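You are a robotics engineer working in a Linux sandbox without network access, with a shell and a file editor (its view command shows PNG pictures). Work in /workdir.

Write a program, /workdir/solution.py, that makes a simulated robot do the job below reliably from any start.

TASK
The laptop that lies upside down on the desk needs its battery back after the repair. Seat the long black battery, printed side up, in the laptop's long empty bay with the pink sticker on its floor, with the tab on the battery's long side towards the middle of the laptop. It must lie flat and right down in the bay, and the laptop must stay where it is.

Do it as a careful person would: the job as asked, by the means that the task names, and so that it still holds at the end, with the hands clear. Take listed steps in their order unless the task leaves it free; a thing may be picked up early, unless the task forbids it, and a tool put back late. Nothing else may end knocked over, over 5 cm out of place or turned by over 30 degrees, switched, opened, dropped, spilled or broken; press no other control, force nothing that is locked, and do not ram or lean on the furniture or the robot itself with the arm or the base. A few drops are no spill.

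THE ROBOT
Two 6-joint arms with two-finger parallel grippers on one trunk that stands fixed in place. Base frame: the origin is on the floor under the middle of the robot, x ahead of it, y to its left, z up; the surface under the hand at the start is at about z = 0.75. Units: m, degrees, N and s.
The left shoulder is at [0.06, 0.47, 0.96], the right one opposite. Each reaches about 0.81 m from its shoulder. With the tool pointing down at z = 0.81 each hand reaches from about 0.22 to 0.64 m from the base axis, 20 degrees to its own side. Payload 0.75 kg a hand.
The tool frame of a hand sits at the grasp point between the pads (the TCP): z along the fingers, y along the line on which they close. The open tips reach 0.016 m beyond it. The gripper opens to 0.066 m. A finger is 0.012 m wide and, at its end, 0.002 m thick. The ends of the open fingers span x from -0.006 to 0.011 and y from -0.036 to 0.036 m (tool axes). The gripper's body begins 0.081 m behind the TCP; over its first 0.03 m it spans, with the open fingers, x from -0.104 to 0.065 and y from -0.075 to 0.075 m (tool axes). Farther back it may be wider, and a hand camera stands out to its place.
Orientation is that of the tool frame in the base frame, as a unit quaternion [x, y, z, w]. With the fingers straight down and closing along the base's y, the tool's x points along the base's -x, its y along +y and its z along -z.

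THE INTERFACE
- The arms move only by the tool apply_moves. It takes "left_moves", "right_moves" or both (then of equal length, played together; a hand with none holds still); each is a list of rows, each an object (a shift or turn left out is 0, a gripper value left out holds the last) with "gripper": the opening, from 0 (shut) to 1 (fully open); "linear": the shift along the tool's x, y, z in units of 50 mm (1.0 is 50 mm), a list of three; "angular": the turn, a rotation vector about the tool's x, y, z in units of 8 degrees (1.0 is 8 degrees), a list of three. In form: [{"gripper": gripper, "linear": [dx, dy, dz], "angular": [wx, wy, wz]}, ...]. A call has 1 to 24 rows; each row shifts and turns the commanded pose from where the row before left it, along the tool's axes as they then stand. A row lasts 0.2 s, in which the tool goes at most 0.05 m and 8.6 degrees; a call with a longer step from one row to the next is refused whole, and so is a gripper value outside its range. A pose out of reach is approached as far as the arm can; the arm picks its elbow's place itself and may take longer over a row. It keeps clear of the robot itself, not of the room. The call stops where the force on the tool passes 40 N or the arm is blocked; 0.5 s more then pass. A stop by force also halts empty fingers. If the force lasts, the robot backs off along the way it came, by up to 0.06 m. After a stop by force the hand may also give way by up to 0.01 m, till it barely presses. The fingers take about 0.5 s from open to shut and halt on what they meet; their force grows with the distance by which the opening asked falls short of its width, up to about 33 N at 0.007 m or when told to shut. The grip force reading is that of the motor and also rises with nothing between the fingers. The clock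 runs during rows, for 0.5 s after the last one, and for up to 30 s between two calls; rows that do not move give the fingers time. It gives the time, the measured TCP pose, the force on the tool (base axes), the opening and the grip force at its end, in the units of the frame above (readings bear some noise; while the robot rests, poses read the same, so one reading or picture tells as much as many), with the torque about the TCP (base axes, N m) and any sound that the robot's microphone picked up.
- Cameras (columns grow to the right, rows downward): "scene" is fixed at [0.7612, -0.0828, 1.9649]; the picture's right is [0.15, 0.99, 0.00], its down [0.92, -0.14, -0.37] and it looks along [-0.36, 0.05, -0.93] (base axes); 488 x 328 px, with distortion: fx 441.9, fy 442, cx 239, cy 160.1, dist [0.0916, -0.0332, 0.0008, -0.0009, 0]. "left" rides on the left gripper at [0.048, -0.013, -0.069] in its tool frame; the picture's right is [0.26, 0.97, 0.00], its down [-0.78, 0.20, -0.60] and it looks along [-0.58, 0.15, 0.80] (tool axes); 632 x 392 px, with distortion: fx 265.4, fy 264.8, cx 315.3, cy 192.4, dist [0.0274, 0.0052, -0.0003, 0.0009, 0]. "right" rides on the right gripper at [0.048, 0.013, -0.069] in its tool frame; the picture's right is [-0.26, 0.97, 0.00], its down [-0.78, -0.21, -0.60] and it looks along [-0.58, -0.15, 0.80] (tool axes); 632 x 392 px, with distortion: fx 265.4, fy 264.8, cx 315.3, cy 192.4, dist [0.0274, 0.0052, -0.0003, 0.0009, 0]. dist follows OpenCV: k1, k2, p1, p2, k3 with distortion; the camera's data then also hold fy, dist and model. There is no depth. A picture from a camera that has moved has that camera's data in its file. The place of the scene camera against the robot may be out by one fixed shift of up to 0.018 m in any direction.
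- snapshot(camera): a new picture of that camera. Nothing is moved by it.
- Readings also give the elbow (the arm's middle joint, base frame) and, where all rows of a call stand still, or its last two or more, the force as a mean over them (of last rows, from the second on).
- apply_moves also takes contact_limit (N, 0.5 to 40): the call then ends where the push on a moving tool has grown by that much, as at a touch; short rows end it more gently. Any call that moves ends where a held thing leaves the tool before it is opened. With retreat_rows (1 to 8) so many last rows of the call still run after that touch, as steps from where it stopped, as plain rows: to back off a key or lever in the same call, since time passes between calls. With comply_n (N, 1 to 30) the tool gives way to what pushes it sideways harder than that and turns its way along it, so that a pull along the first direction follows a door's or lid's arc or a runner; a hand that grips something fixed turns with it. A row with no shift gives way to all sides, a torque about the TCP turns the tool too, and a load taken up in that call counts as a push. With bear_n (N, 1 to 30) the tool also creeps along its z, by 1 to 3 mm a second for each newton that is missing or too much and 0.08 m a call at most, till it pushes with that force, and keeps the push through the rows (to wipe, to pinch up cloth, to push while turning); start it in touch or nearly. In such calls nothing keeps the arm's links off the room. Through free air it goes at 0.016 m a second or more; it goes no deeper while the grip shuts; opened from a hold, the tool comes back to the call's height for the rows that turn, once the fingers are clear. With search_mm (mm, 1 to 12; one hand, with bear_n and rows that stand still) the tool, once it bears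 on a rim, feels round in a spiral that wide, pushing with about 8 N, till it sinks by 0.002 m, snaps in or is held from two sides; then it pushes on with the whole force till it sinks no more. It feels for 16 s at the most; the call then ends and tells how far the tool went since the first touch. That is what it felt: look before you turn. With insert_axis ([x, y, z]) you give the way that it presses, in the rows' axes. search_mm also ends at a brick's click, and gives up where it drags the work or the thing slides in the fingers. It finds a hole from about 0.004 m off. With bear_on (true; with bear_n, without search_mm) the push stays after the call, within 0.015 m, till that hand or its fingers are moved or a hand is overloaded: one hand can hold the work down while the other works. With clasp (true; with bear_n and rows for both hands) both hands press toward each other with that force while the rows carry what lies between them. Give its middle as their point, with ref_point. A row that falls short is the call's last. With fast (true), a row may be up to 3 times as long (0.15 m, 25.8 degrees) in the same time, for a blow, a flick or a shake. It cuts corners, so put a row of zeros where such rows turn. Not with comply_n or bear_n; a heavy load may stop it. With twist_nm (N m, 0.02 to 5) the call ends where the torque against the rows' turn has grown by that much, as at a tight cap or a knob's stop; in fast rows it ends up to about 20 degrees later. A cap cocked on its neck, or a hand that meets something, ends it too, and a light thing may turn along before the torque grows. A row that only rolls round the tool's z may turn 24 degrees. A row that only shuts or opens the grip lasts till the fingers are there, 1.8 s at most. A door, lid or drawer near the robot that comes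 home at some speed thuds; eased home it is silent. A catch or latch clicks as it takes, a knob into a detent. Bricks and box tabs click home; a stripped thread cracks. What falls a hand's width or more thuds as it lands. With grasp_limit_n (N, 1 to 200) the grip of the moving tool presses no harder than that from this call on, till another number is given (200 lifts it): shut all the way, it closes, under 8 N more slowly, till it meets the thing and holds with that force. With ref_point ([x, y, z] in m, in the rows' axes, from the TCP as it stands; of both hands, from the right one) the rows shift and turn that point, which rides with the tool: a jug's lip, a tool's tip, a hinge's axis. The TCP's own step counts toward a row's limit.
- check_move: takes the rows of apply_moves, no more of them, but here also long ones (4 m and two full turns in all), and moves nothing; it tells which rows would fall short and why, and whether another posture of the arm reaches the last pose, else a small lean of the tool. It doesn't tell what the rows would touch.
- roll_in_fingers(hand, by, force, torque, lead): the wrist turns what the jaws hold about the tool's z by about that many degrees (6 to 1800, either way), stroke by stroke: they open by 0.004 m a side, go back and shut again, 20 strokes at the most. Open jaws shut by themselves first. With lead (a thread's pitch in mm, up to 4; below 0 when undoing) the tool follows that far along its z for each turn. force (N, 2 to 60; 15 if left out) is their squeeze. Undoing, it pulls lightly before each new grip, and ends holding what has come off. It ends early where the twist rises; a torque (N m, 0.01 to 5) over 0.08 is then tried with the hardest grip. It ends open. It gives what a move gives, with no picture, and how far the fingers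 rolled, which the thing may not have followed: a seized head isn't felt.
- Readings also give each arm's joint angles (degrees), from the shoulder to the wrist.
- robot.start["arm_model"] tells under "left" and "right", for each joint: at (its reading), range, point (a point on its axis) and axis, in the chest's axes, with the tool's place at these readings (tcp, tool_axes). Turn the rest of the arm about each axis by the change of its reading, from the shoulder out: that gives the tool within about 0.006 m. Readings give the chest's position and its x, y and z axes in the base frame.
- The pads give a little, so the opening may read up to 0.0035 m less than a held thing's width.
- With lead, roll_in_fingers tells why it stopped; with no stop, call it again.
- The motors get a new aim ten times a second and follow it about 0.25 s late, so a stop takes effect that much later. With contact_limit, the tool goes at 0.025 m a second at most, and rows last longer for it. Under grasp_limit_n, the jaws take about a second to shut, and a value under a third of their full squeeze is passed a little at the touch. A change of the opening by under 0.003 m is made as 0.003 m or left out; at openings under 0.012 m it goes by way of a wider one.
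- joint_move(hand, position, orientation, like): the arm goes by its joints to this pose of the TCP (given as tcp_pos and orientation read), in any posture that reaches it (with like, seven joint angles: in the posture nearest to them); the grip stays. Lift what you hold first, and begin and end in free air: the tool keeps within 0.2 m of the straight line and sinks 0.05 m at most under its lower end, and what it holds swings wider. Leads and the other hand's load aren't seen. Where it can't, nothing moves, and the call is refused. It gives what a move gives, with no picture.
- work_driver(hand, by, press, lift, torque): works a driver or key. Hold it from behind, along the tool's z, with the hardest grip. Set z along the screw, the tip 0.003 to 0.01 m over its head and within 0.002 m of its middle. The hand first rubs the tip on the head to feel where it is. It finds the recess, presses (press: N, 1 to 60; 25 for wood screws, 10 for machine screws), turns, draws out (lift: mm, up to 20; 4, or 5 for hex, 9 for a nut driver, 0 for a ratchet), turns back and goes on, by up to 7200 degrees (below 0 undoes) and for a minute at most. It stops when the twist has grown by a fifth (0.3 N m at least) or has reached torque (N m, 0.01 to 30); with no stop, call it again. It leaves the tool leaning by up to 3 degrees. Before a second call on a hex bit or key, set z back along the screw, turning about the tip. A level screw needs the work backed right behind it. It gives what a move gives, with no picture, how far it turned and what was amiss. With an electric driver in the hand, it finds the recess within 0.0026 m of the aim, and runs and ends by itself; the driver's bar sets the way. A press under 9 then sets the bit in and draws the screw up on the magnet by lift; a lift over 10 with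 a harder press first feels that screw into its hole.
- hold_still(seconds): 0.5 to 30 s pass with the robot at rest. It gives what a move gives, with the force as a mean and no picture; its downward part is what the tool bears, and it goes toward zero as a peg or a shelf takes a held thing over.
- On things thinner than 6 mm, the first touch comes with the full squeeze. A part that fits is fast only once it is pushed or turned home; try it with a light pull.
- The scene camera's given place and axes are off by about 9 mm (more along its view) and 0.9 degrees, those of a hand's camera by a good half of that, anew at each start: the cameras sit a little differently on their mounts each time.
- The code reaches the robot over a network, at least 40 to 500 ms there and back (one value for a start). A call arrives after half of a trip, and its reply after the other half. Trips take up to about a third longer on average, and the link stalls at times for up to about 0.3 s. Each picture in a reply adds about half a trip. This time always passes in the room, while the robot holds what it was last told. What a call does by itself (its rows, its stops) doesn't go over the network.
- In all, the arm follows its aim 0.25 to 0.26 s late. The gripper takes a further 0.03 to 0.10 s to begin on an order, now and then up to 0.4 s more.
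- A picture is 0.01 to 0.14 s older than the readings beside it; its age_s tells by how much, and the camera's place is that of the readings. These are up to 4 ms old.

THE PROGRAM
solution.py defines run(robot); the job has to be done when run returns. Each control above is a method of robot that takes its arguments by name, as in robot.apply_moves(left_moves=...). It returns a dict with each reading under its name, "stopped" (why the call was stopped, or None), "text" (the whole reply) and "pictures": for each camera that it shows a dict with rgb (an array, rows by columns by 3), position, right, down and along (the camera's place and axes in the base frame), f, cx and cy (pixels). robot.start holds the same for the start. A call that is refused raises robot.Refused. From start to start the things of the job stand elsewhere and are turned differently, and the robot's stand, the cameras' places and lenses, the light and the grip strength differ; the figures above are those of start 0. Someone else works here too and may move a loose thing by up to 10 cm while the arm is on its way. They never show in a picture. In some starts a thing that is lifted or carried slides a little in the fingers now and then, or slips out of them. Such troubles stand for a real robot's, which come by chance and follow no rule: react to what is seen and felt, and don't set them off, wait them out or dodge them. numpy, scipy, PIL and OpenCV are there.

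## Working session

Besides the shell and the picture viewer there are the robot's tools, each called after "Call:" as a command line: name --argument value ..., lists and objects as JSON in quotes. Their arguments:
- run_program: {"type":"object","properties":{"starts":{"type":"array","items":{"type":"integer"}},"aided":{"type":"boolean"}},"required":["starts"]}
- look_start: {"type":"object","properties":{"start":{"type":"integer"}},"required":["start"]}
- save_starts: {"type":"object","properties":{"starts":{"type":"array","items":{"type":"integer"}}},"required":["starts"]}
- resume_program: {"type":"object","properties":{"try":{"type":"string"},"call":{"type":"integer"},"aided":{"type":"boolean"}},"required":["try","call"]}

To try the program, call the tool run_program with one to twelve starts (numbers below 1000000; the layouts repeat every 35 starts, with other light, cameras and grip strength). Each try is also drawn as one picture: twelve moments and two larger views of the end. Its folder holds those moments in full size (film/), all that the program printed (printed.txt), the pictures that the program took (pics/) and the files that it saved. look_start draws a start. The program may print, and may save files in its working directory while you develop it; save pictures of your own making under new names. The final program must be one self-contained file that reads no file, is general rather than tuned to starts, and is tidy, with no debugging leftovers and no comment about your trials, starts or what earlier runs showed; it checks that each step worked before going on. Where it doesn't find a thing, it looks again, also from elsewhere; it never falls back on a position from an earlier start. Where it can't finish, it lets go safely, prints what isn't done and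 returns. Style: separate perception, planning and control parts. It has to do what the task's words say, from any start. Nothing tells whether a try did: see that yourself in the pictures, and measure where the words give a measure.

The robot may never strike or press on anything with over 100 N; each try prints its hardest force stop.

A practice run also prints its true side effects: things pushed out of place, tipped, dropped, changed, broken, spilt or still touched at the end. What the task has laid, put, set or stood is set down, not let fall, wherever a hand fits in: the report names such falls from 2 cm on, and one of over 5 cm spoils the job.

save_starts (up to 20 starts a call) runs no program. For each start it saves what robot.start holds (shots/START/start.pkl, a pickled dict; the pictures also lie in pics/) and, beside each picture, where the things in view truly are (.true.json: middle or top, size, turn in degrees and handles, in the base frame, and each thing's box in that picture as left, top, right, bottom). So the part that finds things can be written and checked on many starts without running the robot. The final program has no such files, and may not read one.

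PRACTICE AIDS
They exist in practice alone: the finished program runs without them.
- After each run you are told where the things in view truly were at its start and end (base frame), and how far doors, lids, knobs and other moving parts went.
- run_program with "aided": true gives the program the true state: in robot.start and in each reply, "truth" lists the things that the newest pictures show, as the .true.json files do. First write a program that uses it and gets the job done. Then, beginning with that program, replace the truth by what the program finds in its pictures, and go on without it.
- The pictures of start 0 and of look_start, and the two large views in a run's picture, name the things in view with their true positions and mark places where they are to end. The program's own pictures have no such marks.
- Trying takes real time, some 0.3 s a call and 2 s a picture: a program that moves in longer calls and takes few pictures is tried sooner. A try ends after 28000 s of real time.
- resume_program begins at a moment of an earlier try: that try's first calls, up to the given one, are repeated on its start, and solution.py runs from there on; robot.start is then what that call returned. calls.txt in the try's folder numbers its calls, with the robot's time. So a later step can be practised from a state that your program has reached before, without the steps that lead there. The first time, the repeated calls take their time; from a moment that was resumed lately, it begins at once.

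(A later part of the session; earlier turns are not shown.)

```bash
cd /workdir; cat src/00_head.py src/10_models.py
```

```text
"""Seat a laptop's battery in its bay with a two-armed robot.

The parts, in order: geometry, models of the things, perception, control,
planning, and the job itself.  Lengths are metres unless marked mm.  A pose is
a 4x4 matrix; "a_in_b" takes points from frame a to frame b.
"""
from dataclasses import dataclass

import cv2
import numpy as np
from scipy.spatial.transform import Rotation

MM = 0.001


# =============================================================================
# Geometry
# =============================================================================

def pose(position=(0, 0, 0), rotation=np.eye(3)):
    matrix = np.eye(4)
    matrix[:3, :3], matrix[:3, 3] = rotation, position
    return matrix


def turn(axis, degrees):
    return pose(rotation=Rotation.from_euler(axis, degrees, degrees=True).as_matrix())


def flat_pose(x, y, z, yaw):
    return pose((x, y, z)) @ turn("z", yaw)


def twist_pose(twist):
    """The pose for a shift and a rotation vector, given as six numbers."""
    return pose(twist[:3], Rotation.from_rotvec(twist[3:]).as_matrix())


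def rotation_vector(rotation):
    return Rotation.from_matrix(rotation[:3, :3]).as_rotvec()


def inverse(matrix):
    return pose(-matrix[:3, :3].T @ matrix[:3, 3], matrix[:3, :3].T)


def transform(matrix, points):
    return np.asarray(points) @ matrix[:3, :3].T + matrix[:3, 3]


def yaw_of(matrix):
    """Heading in degrees, taken from the y axis (the long way of battery and bay)."""
    return np.degrees(np.arctan2(-matrix[0, 1], matrix[1, 1]))


def tilt_of(matrix):
    return np.degrees(np.arccos(np.clip(matrix[2, 2], -1, 1)))


def raised(matrix, height):
    return pose((0, 0, height)) @ matrix


def difference(target, start):
    """Shift and rotation vector from one pose to another, in their common frame."""
    return np.r_[target[:3, 3] - start[:3, 3], rotation_vector(target[:3, :3] @ start[:3, :3].T)]


def displaced(start, change):
    """The converse of difference()."""
    return pose(start[:3, 3] + change[:3], twist_pose(change)[:3, :3] @ start[:3, :3])


def box_corners(xs, ys, zs):
    return np.array([(x, y, z) for x in xs for y in ys for z in zs], float)


# =============================================================================
# Models of the things
# =============================================================================
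# Battery frame: origin in the middle of the body's printed face, x towards the
# tab, y along the body, z up.  Bay frame: origin in the middle of the bay's
# rim, x towards the laptop's middle, y along the bay, z up.  The two frames
# are parallel when the battery is seated.

DESK_HEIGHT = 0.75
BATTERY_THICKNESS = 18 * MM
BATTERY_X = (-22.5 * MM, 33.5 * MM)             # back edge to the tab's face
BATTERY_Y = (-104.5 * MM, 104.5 * MM)
BAY_DEPTH = 15 * MM
LAPTOP_HEIGHT = 31 * MM
LAPTOP_X = (-33 * MM, 213 * MM)
LAPTOP_Y = (-130 * MM, 210 * MM)
SEATED = pose((0, 0, BATTERY_THICKNESS - BAY_DEPTH))

# Outline of one finger in the tool frame, y counted outwards from its pad: up
# the outer edge to the tip, across the tip, and down the inner edge.
FINGER_OUTLINE = np.array([(16.1, 15.5, -19.3), (8.5, 0.4, 16.8),
                           (-1.3, -0.1, 15.6), (-15.0, 3.7, -22.9)]) * MM
FINGERTIPS = np.array([3.6, 0, 16.2]) * MM      # midway between the two tips

# The battery's lettering, 0.8 mm a character, from dark " " to white "@".
LETTERING_SHADES = " .:-=+*#%@"
LETTERING_CORNER_MM = (12.8, 67.2)
LETTERING_PITCH_MM = 0.8
LETTERING = """
             ..     ..                                                     .      ..
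      =+-   :%=     =%:                                           .+-     =#:     *#.
     :%%#   :%=     =%:                                           :%=     ..      ..
     =%+%:  :%= .=*=+%: .=*+: -+.  =+..+*+:  +--++:  .+*=.        :%=     :+.     =+. .=**-  -+:+*-
    .#*.%+  :%= +%**%%: *%+*%:=%- .%*.#%=##..%#*+%* .##=#*        :%=     =%:    .*%..#%*#@= +@#*%%:
    :%- *#. :%=.##. *%::%+.:%+.%* -%-.-:.=%-.##. *#.=%- -%-       :%=     =%:  .  *%.=@= .##.+@- =@=
    +%*+#%: :%=.%*  =%:-%%%%%* *#.*#..+##%%-.#*  +%.+%###%=       :%=     =%:-%%*.*%.+%-  *%.+%: -@=
   .#%###%+ :%=.%*  +%::%+:::. -%-#+ -%+.=%-.#*  +%.=%-:::.       :%=     =%::++=.*%.+@-  #%.+%: -@=
   -%=   *%.:%= #%-:#%:.%#.:*- .##%: =%=:#%=.#*  +%.-%+.=*:       :%*----.=%:     *%.-%*:-%* +%: -@=
   +%:   =%-:%= -%%#*%- -#%%*.  +%#  .#%#=#%-#*  +#. =%%%+        :%%%%%%:=%:     *#. =%%%*: +%: -%=
          .  .   ... .   ...     .     .. .. .    .   ...          ......  .      ..   .:.   ..   .





   :=    =:      -=    .=    =        .=    =: .=+=  -++:              --  .=            -: .=+=.   =.  =.  =:+
  :=+.  ==-     -=+     +.  :+        +*   :*- =-.=-.+.:+    ..:..:.  .++  .=.:.        :*- =- =-   +: :#: .+:+::.
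    +.   :-      .+     -=  =:       --+  .=-- +. :=--  =.   +=-*-=+  ---: .*=-+       .==- =- =-   -= -== -=.*==*
    +.   --      .+     .+ .+       :=.+  =:-- +. .+--  =:   +. +. +. +..= .+. +.      =.-- :*+*.   :+ =:+.+:.+. +.
    +.   --      .+      =:--       +::*:-=:==.+. :=--  =:   +. +  +.:*++*..+. +.     -=.==.+: -=    +-= =-+..+. +.
    +.   --      .+      .++.      .==+*=-==*+:+: --:= .+.   +. +  +.=:..-=.+  +.     -==**:+. :=    =*- -+= .+  +.
  -+#+-.+**+.-- =+#+:     +=          .+.   -- :+++. +++-    +. +  +:+   .+:=  =.        -- -+=+:    :#: .#- .+  +.
  ..... ....    ....                   .        ..    ..     .  .  . .    .               .  .:.      .   .   .  .

  =++=.                .                 :-       =.           .
  =. -= -=-   --=..==::+.  :=-.--:. :.-=::==-     ===: -=: -=-.+-   --:.--   --: ---..==..---
  =.  +:- =.  +.:-=:.+:-   =.:.+.-: =:=.::= +.    =:.=--.+.:.=.=.  --.=:+.  --.=.+.--=::=-=.=
  =. .+-: -:  = :-=. =:-  .=  .= -: =.=+-:- =.    =..==+==.==+:=.  -: =:=   =. =:= :=+==--: =
  =:.=-:- =.  = :-=: +:-   = ::= :- +.. +:- =..   =..=-- ::= =:=.  -: =:=   --.=.+.--=...-- =
  -==:  -=-   - .:.==: =.  :=-.: .=--.==-.: : =.  :. : -=- ==----   -=:.:    ==:.+==.:==.:: :
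                                              .                                 .=
"""


class Layer:
    """A flat drawing in mm at one height of a thing.

    Each point has a shade (0 black, 1 white), tells whether that shade is
    known, and how far it covers the layers below.
    """
    PITCH = 0.25

    def __init__(self, z, xs, ys, shade, cover=1.0):
        self.z, self.origin = z * MM, np.array([xs[0], ys[0]]) * MM
        self.x = np.arange(xs[0], xs[1], self.PITCH, dtype=np.float32)[:, None]
        self.y = np.arange(ys[0], ys[1], self.PITCH, dtype=np.float32)[None, :]
        self.image = np.empty((self.x.size, self.y.size, 3), np.float32)
        self.image[:] = (shade, 1.0, cover)
        self._softened = {}

    def _paint(self, xs, ys, distance, shade=None, known=1.0, cover=1.0):
        rows = slice(*np.searchsorted(self.x[:, 0], (xs[0] - 1, xs[1] + 1)))
        columns = slice(*np.searchsorted(self.y[0], (ys[0] - 1, ys[1] + 1)))
        share = np.clip(0.5 - distance(self.x[rows], self.y[:, columns]) / self.PITCH, 0, 1)
        for channel, value in enumerate((shade, known, cover)):
            if value is not None:
                window = self.image[rows, columns, channel]
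                window += share * (value - window)

    def box(self, xs, ys, shade=None, **kind):
        self._paint(xs, ys, lambda x, y: np.maximum(np.maximum(xs[0] - x, x - xs[1]),
                                                    np.maximum(ys[0] - y, y - ys[1])), shade, **kind)

    def spot(self, x, y, half_x, half_y, shade):
        self.box((x - half_x, x + half_x), (y - half_y, y + half_y), shade)

    def disc(self, cx, cy, radius, shade):
        self._paint((cx - radius, cx + radius), (cy - radius, cy + radius),
                    lambda x, y: np.hypot(x - cx, y - cy) - radius, shade)

    def taper(self, xs, first_ys, last_ys, shade):
        def distance(x, y):
            low, high = (np.interp(x, xs, ends) for ends in zip(first_ys, last_ys))
            return np.maximum(np.maximum(xs[0] - x, x - xs[1]), np.maximum(low - y, y - high))
        self._paint(xs, (min(first_ys + last_ys), max(first_ys + last_ys)), distance, shade)

    def sample(self, points, blur):
        """Shade, known and cover at these points (m), blurred by about `blur` (m)."""
        level = max(0, round(2 * np.log2(blur / MM / self.PITCH)))
        if level not in self._softened:
            self._softened[level] = cv2.GaussianBlur(self.image, (0, 0), 2 ** (level / 2))
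        index = ((points[..., :2] - self.origin) / (self.PITCH * MM)).astype(np.float32)
        return cv2.remap(self._softened[level], index[..., 1], index[..., 0], cv2.INTER_LINEAR)


def draw_battery():
    top = Layer(0, (-20, 20), (-102, 102), 0.24)
    top.box((-16, 16), (-70, 70), 0.2)
    lines = LETTERING.strip("\n").split("\n")
    width = max(map(len, lines))
    white = np.array([[LETTERING_SHADES.index(c) for c in line.ljust(width)] for line in lines], np.float32)
    rows, columns = np.broadcast_arrays((LETTERING_CORNER_MM[0] - top.x) / LETTERING_PITCH_MM - 0.5,
                                        (LETTERING_CORNER_MM[1] - top.y) / LETTERING_PITCH_MM - 0.5)
    top.image[..., 0] += 0.08 * cv2.remap(white, columns.copy(), rows.copy(), cv2.INTER_CUBIC)
    return [top]


def draw_laptop():
    """The underside's landmarks, from the lowest layer up."""
    shell, dark, white = 0.32, 0.08, 0.92

    floor = Layer(-15, (-60, 70), (-150, 150), dark)
    floor.box((-23.5, 23.5), (-106, 106), 0.16)
    floor.box((-15, -4.3), (-66.6, -23.2), 0.6)                 # pink sticker
    floor.box((-13.6, -8.7), (-64, -27), 0.45)
    floor.disc(5.6, -92.3, 6.3, 0.65)                           # inspection dot

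    frame = Layer(-1.6, (36, 134), (-22, 64), 0.27)             # around the memory module
    frame.box((43, 126), (-1, 52), 0.16)
    for xs, ys in (((39.5, 44.5), (-15, 4)), ((39.5, 44.5), (6, 44)), ((52, 90), (-9, -3)),
                   ((46, 120), (-2.5, 3.5)), ((52, 117), (51.5, 57)), ((125.5, 128), (4, 46))):
        frame.box(xs, ys, white)
    for y in (0, 10, 25, 40):
        frame.disc(42, y, 1.1, 0.27)
    for y in (-7.5, 17.5, 32.5):
        frame.spot(42, y, 0.65, 2, 0.27)
    for y, first, count in ((-6, 56, 5), (0.5, 50, 9), (54.25, 56, 8)):
        for k in range(0, count, 2):
            frame.disc(first + 7.5 * k, y, 1.1, 0.2)
        for k in range(1, count, 2):
            frame.spot(first + 7.5 * k, y, 2, 0.7, 0.2)
    for x in (46, 122):
        frame.disc(x, 54.5, 2.4, 0.75)
        frame.disc(x, 54.5, 1.0, 0.27)
    for x in (62, 76):
        frame.spot(x, -12.8, 2.9, 2.3, dark)
    frame.box((47.5, 123), (5, 49), 0.3, known=0)               # module under loose wires: rough only
    frame.box((52, 119), (6.5, 21), 0.72, known=0)
    frame.box((57, 99), (28, 44), 0.8, known=0)
    frame.box((45, 55), (-2, 6), known=0)

    top = Layer(0, (-30, 134), (-126, 204), shell)
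    top.box((-23.5, 23.5), (-106, 106), cover=0)                # bay
    top.box((23, 34.5), (-58, 32), 0.14)                        # notch for the tab
    top.box((24, 39), (0, 22), known=0)
    top.box((39, 129), (-17, 57.5), cover=0)
    top.taper((78, 110), (-22, -18), (-25.5, -17.5), 0.75)      # stickers
    top.box((74, 106), (59, 63.7), 0.7)
    top.box((105, 122), (-88, -38), 0.8)
    top.box((108.8, 112), (-85.5, -61), 0.6)
    top.box((115.3, 118.3), (-85.5, -59), 0.55)
    for x, y in ((79.3, -71.5), (79.3, -63), (79.3, -45.2), (87, -80), (94.5, -80), (94.5, -71.5)):
        top.disc(x, y, 3.4, 0.5)                                # round symbols
        top.disc(x, y, 2.8, shell + 0.03)
    for x, y in ((79.3, -80), (79.3, -54.5), (87, -71.5)):
        top.spot(x, y, 3.3, 3.4, 0.5)                           # square symbols
        top.spot(x, y, 2.7, 2.8, shell + 0.03)
    for x, y in ((50, 72), (119, 67), (43, 128.3)):
        top.disc(x, y, 2.8, dark)                               # screw holes
    for offset in 3.9 * np.arange(-6, 7):                       # fan grille
        outer, inner = np.sqrt(26 ** 2 - offset ** 2), np.sqrt(max(11 ** 2 - offset ** 2, 2.2 ** 2))
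        for side in (-1, 1):
            top.spot(14.8 + offset, 164.5 + side * (outer + inner) / 2, 0.95, (outer - inner) / 2, dark)
    top.box((82, 112), (73, 103), known=0)                      # small print, raised vent
    top.box((52, 135), (130, 205), known=0)
    return [floor, frame, top]


@dataclass
class Model:
    layers: list
    height: float       # of its origin when it lies on the desk
    window: tuple       # x and y range of the part that tells it from other things
    least_marks: int    # matched patches that it takes to believe a fit


BATTERY = Model(draw_battery(), DESK_HEIGHT + BATTERY_THICKNESS, ((-0.018, 0.018), (-0.09, 0.09)), 5)
LAPTOP = Model(draw_laptop(), DESK_HEIGHT + LAPTOP_HEIGHT, ((0.026, 0.132), (-0.1, 0.09)), 10)
```

```bash
cd /workdir; cat src/20_perception.py
```

```text
# =============================================================================
# Perception
# =============================================================================

class View:
    """One picture with its lens and the camera's pose as the robot reports it."""
    _ray_tables = {}

    def __init__(self, picture):
        self.rgb = np.asarray(picture["rgb"], np.uint8)
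        self.grey = cv2.GaussianBlur(self.rgb.astype(np.float32).mean(2) / 255, (0, 0), 0.6)
        self.focal = float(picture["f"])
        self.lens = np.array([[self.focal, 0, picture["cx"]],
                              [0, picture.get("fy", self.focal), picture["cy"]], [0, 0, 1.0]])
        self.distortion = np.array(picture.get("dist", np.zeros(5)), float)
        axes = np.column_stack([picture["right"], picture["down"], picture["along"]])
        self.pose = pose(picture["position"], Rotation.from_matrix(axes).as_matrix())
        self.clear = np.ones(self.grey.shape, np.uint8)         # 0 where something is known to be in the way

    def project(self, points):
        """Pixels of points given in the camera's frame."""
        depth = np.maximum(points[..., 2], 1e-4)
        x, y = points[..., 0] / depth, points[..., 1] / depth
        k1, k2, p1, p2, k3 = self.distortion
        r2 = np.minimum(x * x + y * y, 2.5)
        radial = 1 + r2 * (k1 + r2 * (k2 + r2 * k3))
        u = x * radial + 2 * p1 * x * y + p2 * (r2 + 2 * x * x)
        v = y * radial + 2 * p2 * x * y + p1 * (r2 + 2 * y * y)
        return np.stack([u, v], -1) * self.lens.diagonal()[:2] + self.lens[:2, 2]

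    def rays(self):
        """The direction of each pixel in the camera's frame, with unit depth."""
        key = (self.grey.shape, self.lens.tobytes(), self.distortion.tobytes())
        if key not in self._ray_tables:
            pixels = np.indices(self.grey.shape)[::-1].reshape(2, -1).T.astype(float)
            flat = cv2.undistortPoints(pixels[:, None], self.lens, self.distortion)[:, 0]
            table = np.column_stack([flat, np.ones(len(flat))]).astype(np.float32)
            self._ray_tables[key] = table.reshape(*self.grey.shape, 3)
        return self._ray_tables[key]

    def sample(self, image, points):
        """Values of `image` at points given in the camera's frame; 0 outside the picture."""
        pixels = np.clip(self.project(points), -1e4, 1e4).astype(np.float32)
        return cv2.remap(image, pixels[..., 0], pixels[..., 1], cv2.INTER_LINEAR)

    def region(self, points, margin):
        """Mask of the convex outline of points given in the camera's frame, grown by `margin` pixels."""
        pixels = np.clip(self.project(points[points[:, 2] > 0.005]), -5e3, 5e3).astype(np.int32)
        mask = np.zeros_like(self.clear)
        if len(pixels) > 2:
            outline = cv2.convexHull(pixels)
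            cv2.fillConvexPoly(mask, outline, 1)
            cv2.polylines(mask, [outline], True, 1, 2 * margin + 1)
        return mask > 0


# ----- The hand in its own camera --------------------------------------------

def finger_outlines(opening):
    outline = FINGER_OUTLINE + (0, opening / 2, 0)
    return outline, outline * (1, -1, 1)


def hide_fingers(view, tool_in_camera, opening, margin):
    for outer, tip, other_tip, inner in finger_outlines(opening):
        wedge = np.array([tip, other_tip, tip + 2.2 * (outer - tip), other_tip + 2.4 * (inner - other_tip)])
        view.clear[view.region(transform(tool_in_camera, wedge), margin)] = 0


def edge_directions(view):
    """A structure tensor for each pixel that saturates, so faint edges count as well."""
    logarithm = cv2.GaussianBlur(np.log(view.rgb.astype(np.float32) + 12), (0, 0), 1.0)
    gx, gy = (cv2.Sobel(logarithm, cv2.CV_32F, *order) / 8 for order in ((1, 0), (0, 1)))
    tensor = np.dstack([(gx * gx).sum(2), (gx * gy).sum(2), (gy * gy).sum(2)])
    return tensor / (tensor[..., :1] + tensor[..., 2:] + 0.04 ** 2)


def locate_fingers(views, nominal, opening):
    """The tool's true pose in the hand camera, from the fingers' outlines in these views."""
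    view, points, ahead = views[0], [], []
    for outline in finger_outlines(opening):
        for start, end, count in zip(outline, outline[1:], (14, 5, 14)):
            shares = (np.arange(count)[:, None] + 0.7) / (count + 0.4)
            points.append(start + shares * (end - start))
            ahead.append(start + (shares + 0.01) * (end - start))
    points, ahead = transform(nominal, np.vstack(points)), transform(nominal, np.vstack(ahead))
    along = view.project(ahead) - view.project(points)
    tx, ty = (along / np.linalg.norm(along, axis=1, keepdims=True)).T
    across = 1.5 * np.column_stack([ty * ty, -2 * tx * ty, tx * tx]) - (0.5, 0, 0.5)
    edges = np.mean([edge_directions(each) for each in views], axis=0)
    shift = np.zeros(3)
    for blur, reach, step in ((2.5, 18 * MM, 1.2 * MM), (1.0, 1.8 * MM, 0.3 * MM)):
        steps = np.arange(-reach, reach + step / 2, step)
        shifts = shift + box_corners(steps, steps, steps)
        found = view.sample(cv2.GaussianBlur(edges, (0, 0), blur), points + shifts[:, None])
        shift = shifts[(found * across).sum((1, 2)).argmax()]
    return pose(shift) @ nominal


# ----- Rough search on the desk's plane --------------------------------------

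def plane_grid(xs, ys, z, pitch):
    x, y = np.meshgrid(np.arange(*xs, pitch), np.arange(*ys, pitch), indexing="ij")
    return np.dstack([x, y, np.full_like(x, z)])


def composite(model, hits, blur):
    """Shade, known share and visible point, from where the lines of sight hit each layer."""
    look, seen = np.zeros((*hits[0].shape[:2], 2), np.float32), hits[0].copy()
    for layer, points in zip(model.layers, hits):
        drawn = layer.sample(points, blur)
        look += drawn[..., 2:] * (drawn[..., :2] - look)
        covered = drawn[..., 2] > 0.5
        seen[covered] = points[covered]
    return look[..., 0], look[..., 1], seen


def search_plane(view, model, centre, radius, pitch, count):
    """The likeliest flat poses of a thing around `centre` (x, y), as (score, pose), best first."""
    grid = plane_grid(*model.window, 0, pitch)
    template = composite(model, [grid] * len(model.layers), 0.6 * pitch)[0].copy()
    half = radius + np.linalg.norm(grid[..., :2], axis=2).max()
    plane = plane_grid((centre[0] - half, centre[0] + half), (centre[1] - half, centre[1] + half),
                       model.height, pitch)
    points = transform(inverse(view.pose), plane)
    footprint = np.linalg.norm(view.pose[:3, 3] - (*centre, model.height)) / view.focal
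    soft = cv2.GaussianBlur(view.grey, (0, 0), max(0.3, 0.5 * pitch / footprint))
    clear = view.sample(view.clear, points) > 0
    top_view = view.sample(soft, points)
    fill = cv2.blur(top_view * clear, (31, 31)) / (cv2.blur(clear.astype(np.float32), (31, 31)) + 1e-3)
    top_view = np.where(clear, top_view, fill).astype(np.float32)

    peaks = []
    for yaw in range(0, 360, 4):
        rotation = turn("z", yaw)[:2, :2]
        xs, ys = (np.array(span) + (-radius, radius) for span in model.window)
        corner = (rotation @ (xs[0], ys[0]) + half) / pitch
        size = (int(np.ptp(ys) / pitch), int(np.ptp(xs) / pitch))
        turned = cv2.warpAffine(top_view, np.column_stack([rotation[::-1, ::-1], corner[::-1]]), size,
                                flags=cv2.INTER_LINEAR | cv2.WARP_INVERSE_MAP)
        scores = contrast_match(turned, template)
        for _ in range(count):
            _, score, _, (column, row) = cv2.minMaxLoc(scores)
            x, y = centre + rotation @ (np.array([row, column]) * pitch - radius)
            peaks.append((score, flat_pose(x, y, model.height, yaw)))
            cv2.circle(scores, (column, row), int(0.04 / pitch), -1, -1)

    best = []
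    for score, found in sorted(peaks, key=lambda peak: -peak[0]):
        gaps = [difference(found, other) for _, other in best]
        if all(np.linalg.norm(gap[:2]) > 0.04 or abs(gap[5]) > 1 for gap in gaps):
            best.append((score, found))
            if len(best) == count:
                break
    return best


def contrast_match(image, template):
    """Normalised correlation that also wants the picture to have a fair part of the template's contrast."""
    rows, columns = template.shape
    product = cv2.matchTemplate(image, template - template.mean(), cv2.TM_CCORR) / template.size
    mean, square = (cv2.blur(each, (columns, rows), anchor=(0, 0))[:product.shape[0], :product.shape[1]]
                    for each in (image, image * image))
    return product / (template.std() * np.sqrt(np.maximum(square - mean * mean, 0) + 0.1 * template.var()))


# ----- Exact pose: draw the model, match it patch by patch, solve -------------

@dataclass
class Fit:
    in_camera: np.ndarray
    marks: int          # patches that agree with the pose
    share: float        # their part of all patches that should be visible


def render(view, model, in_camera):
    camera = inverse(in_camera).astype(np.float32)
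    rays = view.rays() @ camera[:3, :3].T
    descent = np.minimum(rays[..., 2:], -0.05)
    hits = [camera[:3, 3] + rays * ((layer.z - camera[2, 3]) / descent) for layer in model.layers]
    shade, known, seen = composite(model, hits, 0.45 * np.linalg.norm(camera[:3, 3]) / view.focal)
    steep = rays[..., 2] < -0.3 * np.linalg.norm(rays, axis=2)
    return cv2.GaussianBlur(shade, (0, 0), 0.6), (known > 0.9) & steep & (view.clear > 0), seen


def match_patches(view, model, in_camera, reach):
    """Model points, the pixels where they are found, the weights of those, and how many were tried."""
    shade, usable, seen = render(view, model, in_camera)
    gy, gx = np.gradient(shade)
    inner = cv2.erode(usable.astype(np.uint8), np.ones((3, 3)))
    slope = np.dstack([gx, gy]) * inner[..., None]
    energy = (slope ** 2).sum(2)
    size = 21 if reach < 8 else 31
    stride = 14 if reach < 8 else 16
    grey = cv2.copyMakeBorder(view.grey, *[reach] * 4, cv2.BORDER_REPLICATE)
    points, pixels, weights, tried = [], [], [], 0
    for row in range(0, shade.shape[0] - size, stride):
        for column in range(0, shade.shape[1] - size, stride):
            patch = np.s_[row:row + size, column:column + size]
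            if energy[patch].sum() < 0.05 or usable[patch].mean() < 0.5:
                continue
            tried += 1
            scores = cv2.matchTemplate(grey[row:row + size + 2 * reach, column:column + size + 2 * reach],
                                       shade[patch], cv2.TM_CCOEFF_NORMED, mask=usable[patch].astype(np.uint8))
            score, shift = peak_of(np.nan_to_num(scores, nan=0, posinf=0, neginf=0))
            if score < 0.65:
                continue
            gradients = slope[patch].reshape(-1, 2)
            strengths, directions = np.linalg.eigh(gradients.T @ gradients)
            firmness = np.sqrt(np.maximum(strengths / strengths[1] - 0.08, 0) * min(1, strengths[1] / 0.3))
            point = (seen[patch] * energy[patch][..., None]).sum((0, 1)) / energy[patch].sum()
            points.append(point)
            pixels.append(view.project(transform(in_camera, point)) + shift)
            weights.append(score ** 2 * firmness[:, None] * directions.T)
    return np.array(points), np.array(pixels), np.array(weights), tried


def peak_of(scores):
    """Height of the best score and its offset from the middle, to a fraction of a pixel."""
    reach = len(scores) // 2
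    offsets = np.indices(scores.shape) - reach
    nearest = scores - 0.02 * (offsets ** 2).sum(0) / reach ** 2
    row, column = np.unravel_index(nearest.argmax(), scores.shape)
    if not (0 < row < 2 * reach and 0 < column < 2 * reach):
        return 0.0, np.zeros(2)
    s = scores[row - 1:row + 2, column - 1:column + 2]
    mixed = (s[0, 0] + s[2, 2] - s[0, 2] - s[2, 0]) / 4
    curvature = -np.array([[s[1, 0] - 2 * s[1, 1] + s[1, 2], mixed], [mixed, s[0, 1] - 2 * s[1, 1] + s[2, 1]]])
    rise = np.array([s[1, 2] - s[1, 0], s[2, 1] - s[0, 1]]) / 2
    fraction = np.linalg.pinv(curvature, 0.05) @ rise
    return s[1, 1], np.array([column, row]) - reach + np.clip(fraction, -1, 1)


def solve_pose(view, start, prior, points, pixels, weights, reach):
    """The pose that best explains the matches, ignoring stray ones, and each match's miss in pixels."""
    def misses(in_camera):
        return np.einsum("nij,nj->ni", weights, view.project(transform(in_camera, points)) - pixels)

    prior_weight = np.diag(1 / np.array([0.03, 0.03, 0.02, 0.08, 0.08, 0.2]) ** 2)
    in_camera = start
    for scale in np.geomspace(reach, max(0.25, reach / 10), 10):
        miss = misses(in_camera)
        jacobian = np.dstack([misses(in_camera @ twist_pose(1e-6 * axis)) - miss for axis in np.eye(6)]) / 1e-6
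        trust = 1 / (1 + (miss ** 2).sum(1) / scale ** 2) ** 2 / scale ** 2
        drift = difference(inverse(prior) @ in_camera, np.eye(4))
        normal = np.einsum("n,nij,nik->jk", trust, jacobian, jacobian) + prior_weight
        pull = np.einsum("n,nij,ni->j", trust, jacobian, miss) + prior_weight @ drift
        in_camera = in_camera @ twist_pose(-np.linalg.solve(normal, pull))
    return in_camera, np.linalg.norm(misses(in_camera), axis=1)


def fit_model(view, model, guess, reaches=(16, 10, 4, 3)):
    """Refine a guess of the thing's pose in the camera; None if the picture doesn't bear it out."""
    in_camera = guess
    for reach in reaches:
        points, pixels, weights, tried = match_patches(view, model, in_camera, reach)
        if len(points) < model.least_marks:
            return None
        in_camera, miss = solve_pose(view, in_camera, guess, points, pixels, weights, reach)
    marks = int((miss < 0.5).sum())
    fit = Fit(in_camera, marks, marks / tried)
    return fit if marks >= model.least_marks and fit.share > 0.35 else None


def find_near(view, model, guess):
    """Fit a thing that should be at or near `guess` (base frame)."""
    to_camera = inverse(view.pose)
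    fit = fit_model(view, model, to_camera @ guess)
    if fit:
        return fit
    for score, rough in search_plane(view, model, guess[:2, 3], 0.14, 1.5 * MM, 2):
        fit = fit_model(view, model, to_camera @ rough) if score > 0.5 else None
        if fit:
            return fit
    return None


def find_held(view, guess):
    """Fit the battery between the fingers, near its last pose in the camera."""
    return fit_model(view, BATTERY, guess, (10, 4, 3)) or fit_model(view, BATTERY, guess, (24, 16, 10, 4, 3))


def hide_battery(view, in_camera):
    outline = box_corners(BATTERY_X, np.linspace(*BATTERY_Y, 12), (-BATTERY_THICKNESS, 0))
    view.clear[view.region(transform(in_camera, outline), 3)] = 0
```

```bash
cd /workdir; cat src/30_control.py src/40_planning.py
```

```text
# =============================================================================
# Control
# =============================================================================

class Setback(Exception):
    """A step did not work; the job looks at how things lie and tries again."""


class Kinematics:
    """An arm's six moving joints, from the model that the robot gives."""
    MOVING = [0, 1, 3, 4, 5, 6]
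    SHOULDER, ELBOW, ROLL = 1, 2, 5

    def __init__(self, model, chest):
        self.rest = np.radians(model["at"])[self.MOVING]
        self.limits = np.radians(model["range"])[self.MOVING] + np.radians([5, -5])
        self.limits[self.ELBOW, 0] = np.radians(32)             # stay short of full stretch
        self.points = transform(chest, model["point"])[self.MOVING]
        axes = np.array(model["axis"])[self.MOVING] @ chest[:3, :3].T
        self.axes = axes / np.linalg.norm(axes, axis=1, keepdims=True)
        self.rest_tool = chest @ pose(model["tcp"], Rotation.from_matrix(np.transpose(model["tool_axes"])).as_matrix())
        self.shoulder = self.points[self.SHOULDER]

    def forward(self, joints):
        """The tool's pose and its Jacobian."""
        chain, axes, points = np.eye(4), [], []
        rotations = Rotation.from_rotvec(self.axes * (joints - self.rest)[:, None]).as_matrix()
        for axis, point, rotation in zip(self.axes, self.points, rotations):
            axes.append(chain[:3, :3] @ axis)
            points.append(transform(chain, point))
            chain = chain @ pose(point - rotation @ point, rotation)
        tool = chain @ self.rest_tool
        return tool, np.hstack([np.cross(axes, tool[:3, 3] - points), axes]).T

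    def follow(self, target, joints):
        """The joints nearest to `joints` that bring the tool to `target`, and whether they do."""
        joints = joints.copy()
        for _ in range(30):
            tool, jacobian = self.forward(joints)
            error = difference(target, tool)
            if np.abs(error).max() < 1e-6:
                return joints, True
            step = np.linalg.solve(jacobian.T @ jacobian + 1e-5 * np.eye(6), jacobian.T @ error)
            joints += step * min(1.0, 0.4 / np.abs(step).max())
        return joints, False

    def solve(self, target):
        """Joints within the limits for a pose, in the posture that the arm started in; else None."""
        seed = self.rest.copy()
        headings = [np.arctan2(*(each[:2, 3] - self.shoulder[:2])[::-1]) for each in (target, self.rest_tool)]
        seed[0] += self.axes[0, 2] * (headings[0] - headings[1])
        tool, jacobian = self.forward(seed)
        seed[self.ROLL] += difference(target, tool)[3:] @ jacobian[3:, self.ROLL]
        joints, reached = self.follow(target, seed)
        joints = (joints + np.pi) % (2 * np.pi) - np.pi
        return joints if reached and np.all((joints > self.limits[:, 0]) & (joints < self.limits[:, 1])) else None


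class Lag:
    """How far each joint comes to rest from its aim, learned as the arm moves.

    The shoulder has so much friction that it needs one figure for each direction.
    """
    STILL = np.radians(0.04)

    def __init__(self):
        self.joints = np.zeros(6)
        self.shoulder = {1: np.radians(-0.7), -1: np.radians(1.6)}

    def direction(self, change):
        shoulder = change[Kinematics.SHOULDER]
        return int(np.sign(shoulder)) if abs(shoulder) > self.STILL else 0

    def expected(self, direction):
        lag = self.joints.copy()
        lag[Kinematics.SHOULDER] = self.shoulder.get(direction, np.mean(list(self.shoulder.values())))
        return lag

    def learn(self, observed, direction):
        surprise = np.clip(0.6 * (observed - self.expected(direction)), -0.015, 0.015)
        self.joints += surprise
        if direction:
            self.shoulder[direction] += surprise[Kinematics.SHOULDER]


class Hand:
    """One arm with its gripper and camera.

    The motors misread the tool's tilt and height.  Poses that this class takes
    and gives are corrected for that, by what level() last learned from a picture.
    """
    OPEN_WIDTH = 0.066
    MAX_ROWS, ROW_SHIFT, ROW_TURN = 24, 0.05, np.radians(8)

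    def __init__(self, robot, side):
        self.robot, self.side, self.reading = robot, side, robot.start
        chest = pose(robot.start["chest position"], np.transpose(robot.start["chest axes"]))
        self.arm = Kinematics(robot.start["arm_model"][side], chest)
        self.lag = Lag()
        self.misreading = np.zeros(6)
        self.holding = False
        self._take(robot.start)
        self.aim = self.read
        self.first_view = View(robot.start["pictures"][side])
        self.nominal_mount = inverse(self.first_view.pose) @ self.read
        self.finger_views = []
        self._prepare(self.first_view, calibrate=True)

    # ----- State

    def _take(self, reading):
        self.reading = reading
        self.read = pose(reading[f"{self.side}_tcp_pos"],
                         Rotation.from_quat(reading[f"{self.side}_orientation"]).as_matrix())

    @property
    def tool(self):
        return displaced(self.read, self.misreading)

    @property
    def opening(self):
        return self.reading[f"{self.side}_grip_width"]

    def _joints(self):
        return self.arm.follow(self.read, np.radians(self.reading[f"{self.side}_joint angles"])[self.arm.MOVING])[0]

    def joints_for(self, target):
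        return self.arm.solve(displaced(target, -self.misreading))

    def reaches(self, *targets):
        return all(self.joints_for(target) is not None for target in targets)

    # ----- Camera

    def look(self, calibrate=False):
        """A new picture; with `calibrate`, the open fingers in it also refine the camera's mount."""
        view = View(self.robot.snapshot(camera=self.side)["pictures"][self.side])
        self.read = view.pose @ self.nominal_mount
        return self._prepare(view, calibrate)

    def _prepare(self, view, calibrate):
        if calibrate and self.opening > self.OPEN_WIDTH - 2 * MM or not self.finger_views:
            self.finger_views = self.finger_views[-3:] + [view]
            self.mount = locate_fingers(self.finger_views, self.nominal_mount, self.opening)
        view.pose = self.tool @ inverse(self.mount)
        hide_fingers(view, self.mount, self.opening, 5)
        return view

    def level(self, view, fit, model):
        """Learn the misreading from a thing that lies flat on the desk."""
        up = (view.pose @ fit.in_camera)[:3, 2]
        righting = twist_pose(np.r_[0, 0, 0, np.cross(up, (0, 0, 1))])
        self.misreading[3:] = rotation_vector(righting @ twist_pose(self.misreading))
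        self.misreading[2] += model.height - (self.tool @ inverse(self.mount) @ fit.in_camera)[2, 3]
        view.pose = self.tool @ inverse(self.mount)

    # ----- Motion

    def move(self, target, pace=20 * MM):
        """Go straight to a pose, by at most `pace` a row."""
        goal = displaced(target, -self.misreading)
        start_joints, goal_joints = self._joints(), self.arm.solve(goal)
        if goal_joints is None:
            raise Setback(f"the {self.side} arm can't reach the next pose")
        shift = goal[:3, 3] - self.read[:3, 3]
        swing = np.abs(goal_joints - start_joints).max()
        count = int(max(np.linalg.norm(shift) / pace, swing / np.radians(pace / MM / 4.5))) + 1
        aims, joints, direction = [], start_joints, 0
        for share in np.arange(1, count + 1) / count:
            blend = start_joints + share * (goal_joints - start_joints)
            waypoint = pose(self.read[:3, 3] + share * shift, self.arm.forward(blend)[0][:3, :3])
            previous, joints = joints, self.arm.follow(waypoint, blend)[0]
            direction = self.lag.direction((joints - previous) * count)
            aims.append(self.arm.forward(joints - self.lag.expected(direction))[0])
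        self._run(self._rows(aims))
        self.lag.learn(self._joints() - (joints - self.lag.expected(direction)), direction)

    def settle(self, target, tolerance=1.5 * MM, pace=20 * MM):
        """Go to a pose and correct until the readings agree with it."""
        for _ in range(6):
            self.move(target, pace)
            miss = difference(target, self.tool)
            if np.linalg.norm(miss[:3]) < tolerance and np.linalg.norm(miss[3:]) < 8 * tolerance:
                break

        self.holding = False
        self._run([{"gripper": opening}] * 2)

    def _rows(self, aims):
        rows = []
        for aim in aims:
            change = difference(aim, self.aim)
            parts = int(max(np.linalg.norm(change[:3]) / self.ROW_SHIFT, np.linalg.norm(change[3:]) / self.ROW_TURN)) + 1
            for _ in range(parts):
                linear, angular = change.reshape(2, 3) @ self.aim[:3, :3] / parts
                rows.append({"linear": (linear / self.ROW_SHIFT).tolist(), "angular": (angular / self.ROW_TURN).tolist()})
                self.aim = displaced(self.aim, change / parts)
        return rows

    def _run(self, rows, **options):
        for first in range(0, len(rows), self.MAX_ROWS):
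            self._take(self.robot.apply_moves(**{f"{self.side}_moves": rows[first:first + self.MAX_ROWS]}, **options))
            stopped = self.reading["stopped"]
            dropped = self.holding and self.opening < np.ptp(BATTERY_X) - 14 * MM
            if stopped or dropped:
                self.aim, self.lag = self.read, Lag()
                raise Setback("the battery slipped out of the fingers" if dropped else f"a move was stopped: {stopped}")


# =============================================================================
# Planning
# =============================================================================

TOOL_DOWN = pose(rotation=np.diag([-1.0, 1.0, -1.0]))
GRIP_DEPTH = 10.5 * MM          # tips below the printed face: on the tab, yet clear of the lower third
CARRY_HEIGHT = LAPTOP.height + BATTERY_THICKNESS + 14 * MM      # of the battery's printed face
TRAVEL_HEIGHT = DESK_HEIGHT + 0.11                              # of an empty hand
LOOK_HEIGHT = 0.11


def grip_pose(end=1, lean=0):
    """The tool in the battery's frame, closing across tab and back edge at the centre of mass.

    The camera is over the +y or -y `end`; `lean` tips the tool along the battery.
    """
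    return (pose((np.mean(BATTERY_X), -0.7 * MM, -GRIP_DEPTH)) @ turn("z", -90 * end) @ TOOL_DOWN
            @ turn("y", lean) @ pose(-FINGERTIPS))


SEATING_GRIP = grip_pose()      # from here the camera sees the lettering and the laptop's landmarks at once


def at_height(thing, height):
    return flat_pose(*thing[:2, 3], height, yaw_of(thing))


def can_handle(hand, battery, grip):
    """Whether the hand reaches the battery where it lies and at carrying height, with room to correct."""
    return hand.reaches(*(each @ turn("z", yaw) @ grip for yaw in (-6, 6)
                          for each in (battery, at_height(battery, CARRY_HEIGHT))))


def within_reach(hand, tool, pivot):
    """The pose, leaned about `pivot` towards the hand's shoulder as far as it takes; else None."""
    inward = np.cross((0, 0, 1), hand.arm.shoulder - pivot)
    for lean in np.radians(np.arange(0, 50, 6)):
        leaning = pose(pivot) @ twist_pose(np.r_[0, 0, 0, lean * inward / np.linalg.norm(inward)]) @ pose(-pivot)
        if hand.reaches(leaning @ tool):
            return leaning @ tool
    return None


def viewpoint(hand, thing, grips, height=LOOK_HEIGHT):
    """A pose from which the hand's camera looks at a thing, above the first of these grips that will do."""
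    for grip in grips:
        tool = within_reach(hand, raised(at_height(thing, thing[2, 3]) @ grip, height), thing[:3, 3])
        if tool is not None:
            return tool
    return None


def nearest_hand(hands, thing):
    return min(hands, key=lambda hand: np.linalg.norm(hand.arm.shoulder[:2] - thing[:2, 3]))


def parking_pose(hand):
    x, y = hand.arm.shoulder[:2]
    return pose((x + 0.27, 0.92 * y, DESK_HEIGHT + 0.24)) @ TOOL_DOWN


def relay_spots(bay, giver, taker):
    """Places beside the laptop where one hand can lay the battery for the other, best first."""
    spots = []
    for gap in (0.07, 0.06, 0.085):
        for along in np.arange(-0.25, 0.3, 0.01):
            spot = at_height(bay @ pose((LAPTOP_X[0] - gap - np.mean(BATTERY_X), along, 0)), BATTERY.height)
            stretch = max(np.linalg.norm(hand.arm.shoulder[:2] - spot[:2, 3]) for hand in (giver, taker))
            spots.append((stretch + 2 * abs(gap - 0.07), spot))
    spots.sort(key=lambda each: each[0])
    return [spot for _, spot in spots[:20] if can_handle(taker, spot, SEATING_GRIP)]


def plan_relay(giver, taker, battery, spot):
    """The giver's grip and the battery's pose on the spot; None if the giver can't do it."""
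    for lean in (0, 8, 15, -8, 22, -15):
        for half_turn in (0, 180):
            for end in (1, -1):
                grip, goal = grip_pose(end, lean), spot @ turn("z", half_turn)
                if (can_handle(giver, battery, grip) and can_handle(giver, goal, grip)
                        and can_handle(taker, goal, SEATING_GRIP)):
                    return grip, goal
    return None


def misalignment(battery_in_bay):
    """How far the battery's underside is off centre at its worst corner, across and along the bay,
    and the heights of its lowest and highest corner over the rim."""
    corners = box_corners((-22.5 * MM, 22.5 * MM), BATTERY_Y, [-BATTERY_THICKNESS])
    placed = transform(battery_in_bay, corners)
    across, along = np.abs(placed - corners).max(0)[:2]
    return across, along, placed[:, 2].min(), placed[:, 2].max()


def is_in_bay(battery_in_bay):
    across, along, _, highest = misalignment(battery_in_bay)
    return across < 2.5 * MM and along < 3 * MM and highest < -3 * MM


def is_seated(battery_in_bay):
    return is_in_bay(battery_in_bay) and misalignment(battery_in_bay)[3] < -BAY_DEPTH + 1.5 * MM


WORK_CENTRE, WORK_RADIUS = np.array([0.45, 0.0]), 0.38


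def touches_laptop(battery, bay):
    outline = box_corners(BATTERY_X, np.linspace(*BATTERY_Y, 15), [0])
    x, y, _ = transform(inverse(bay) @ battery, outline).T
    return np.any((x > LAPTOP_X[0]) & (x < LAPTOP_X[1]) & (y > LAPTOP_Y[0]) & (y < LAPTOP_Y[1]))
```

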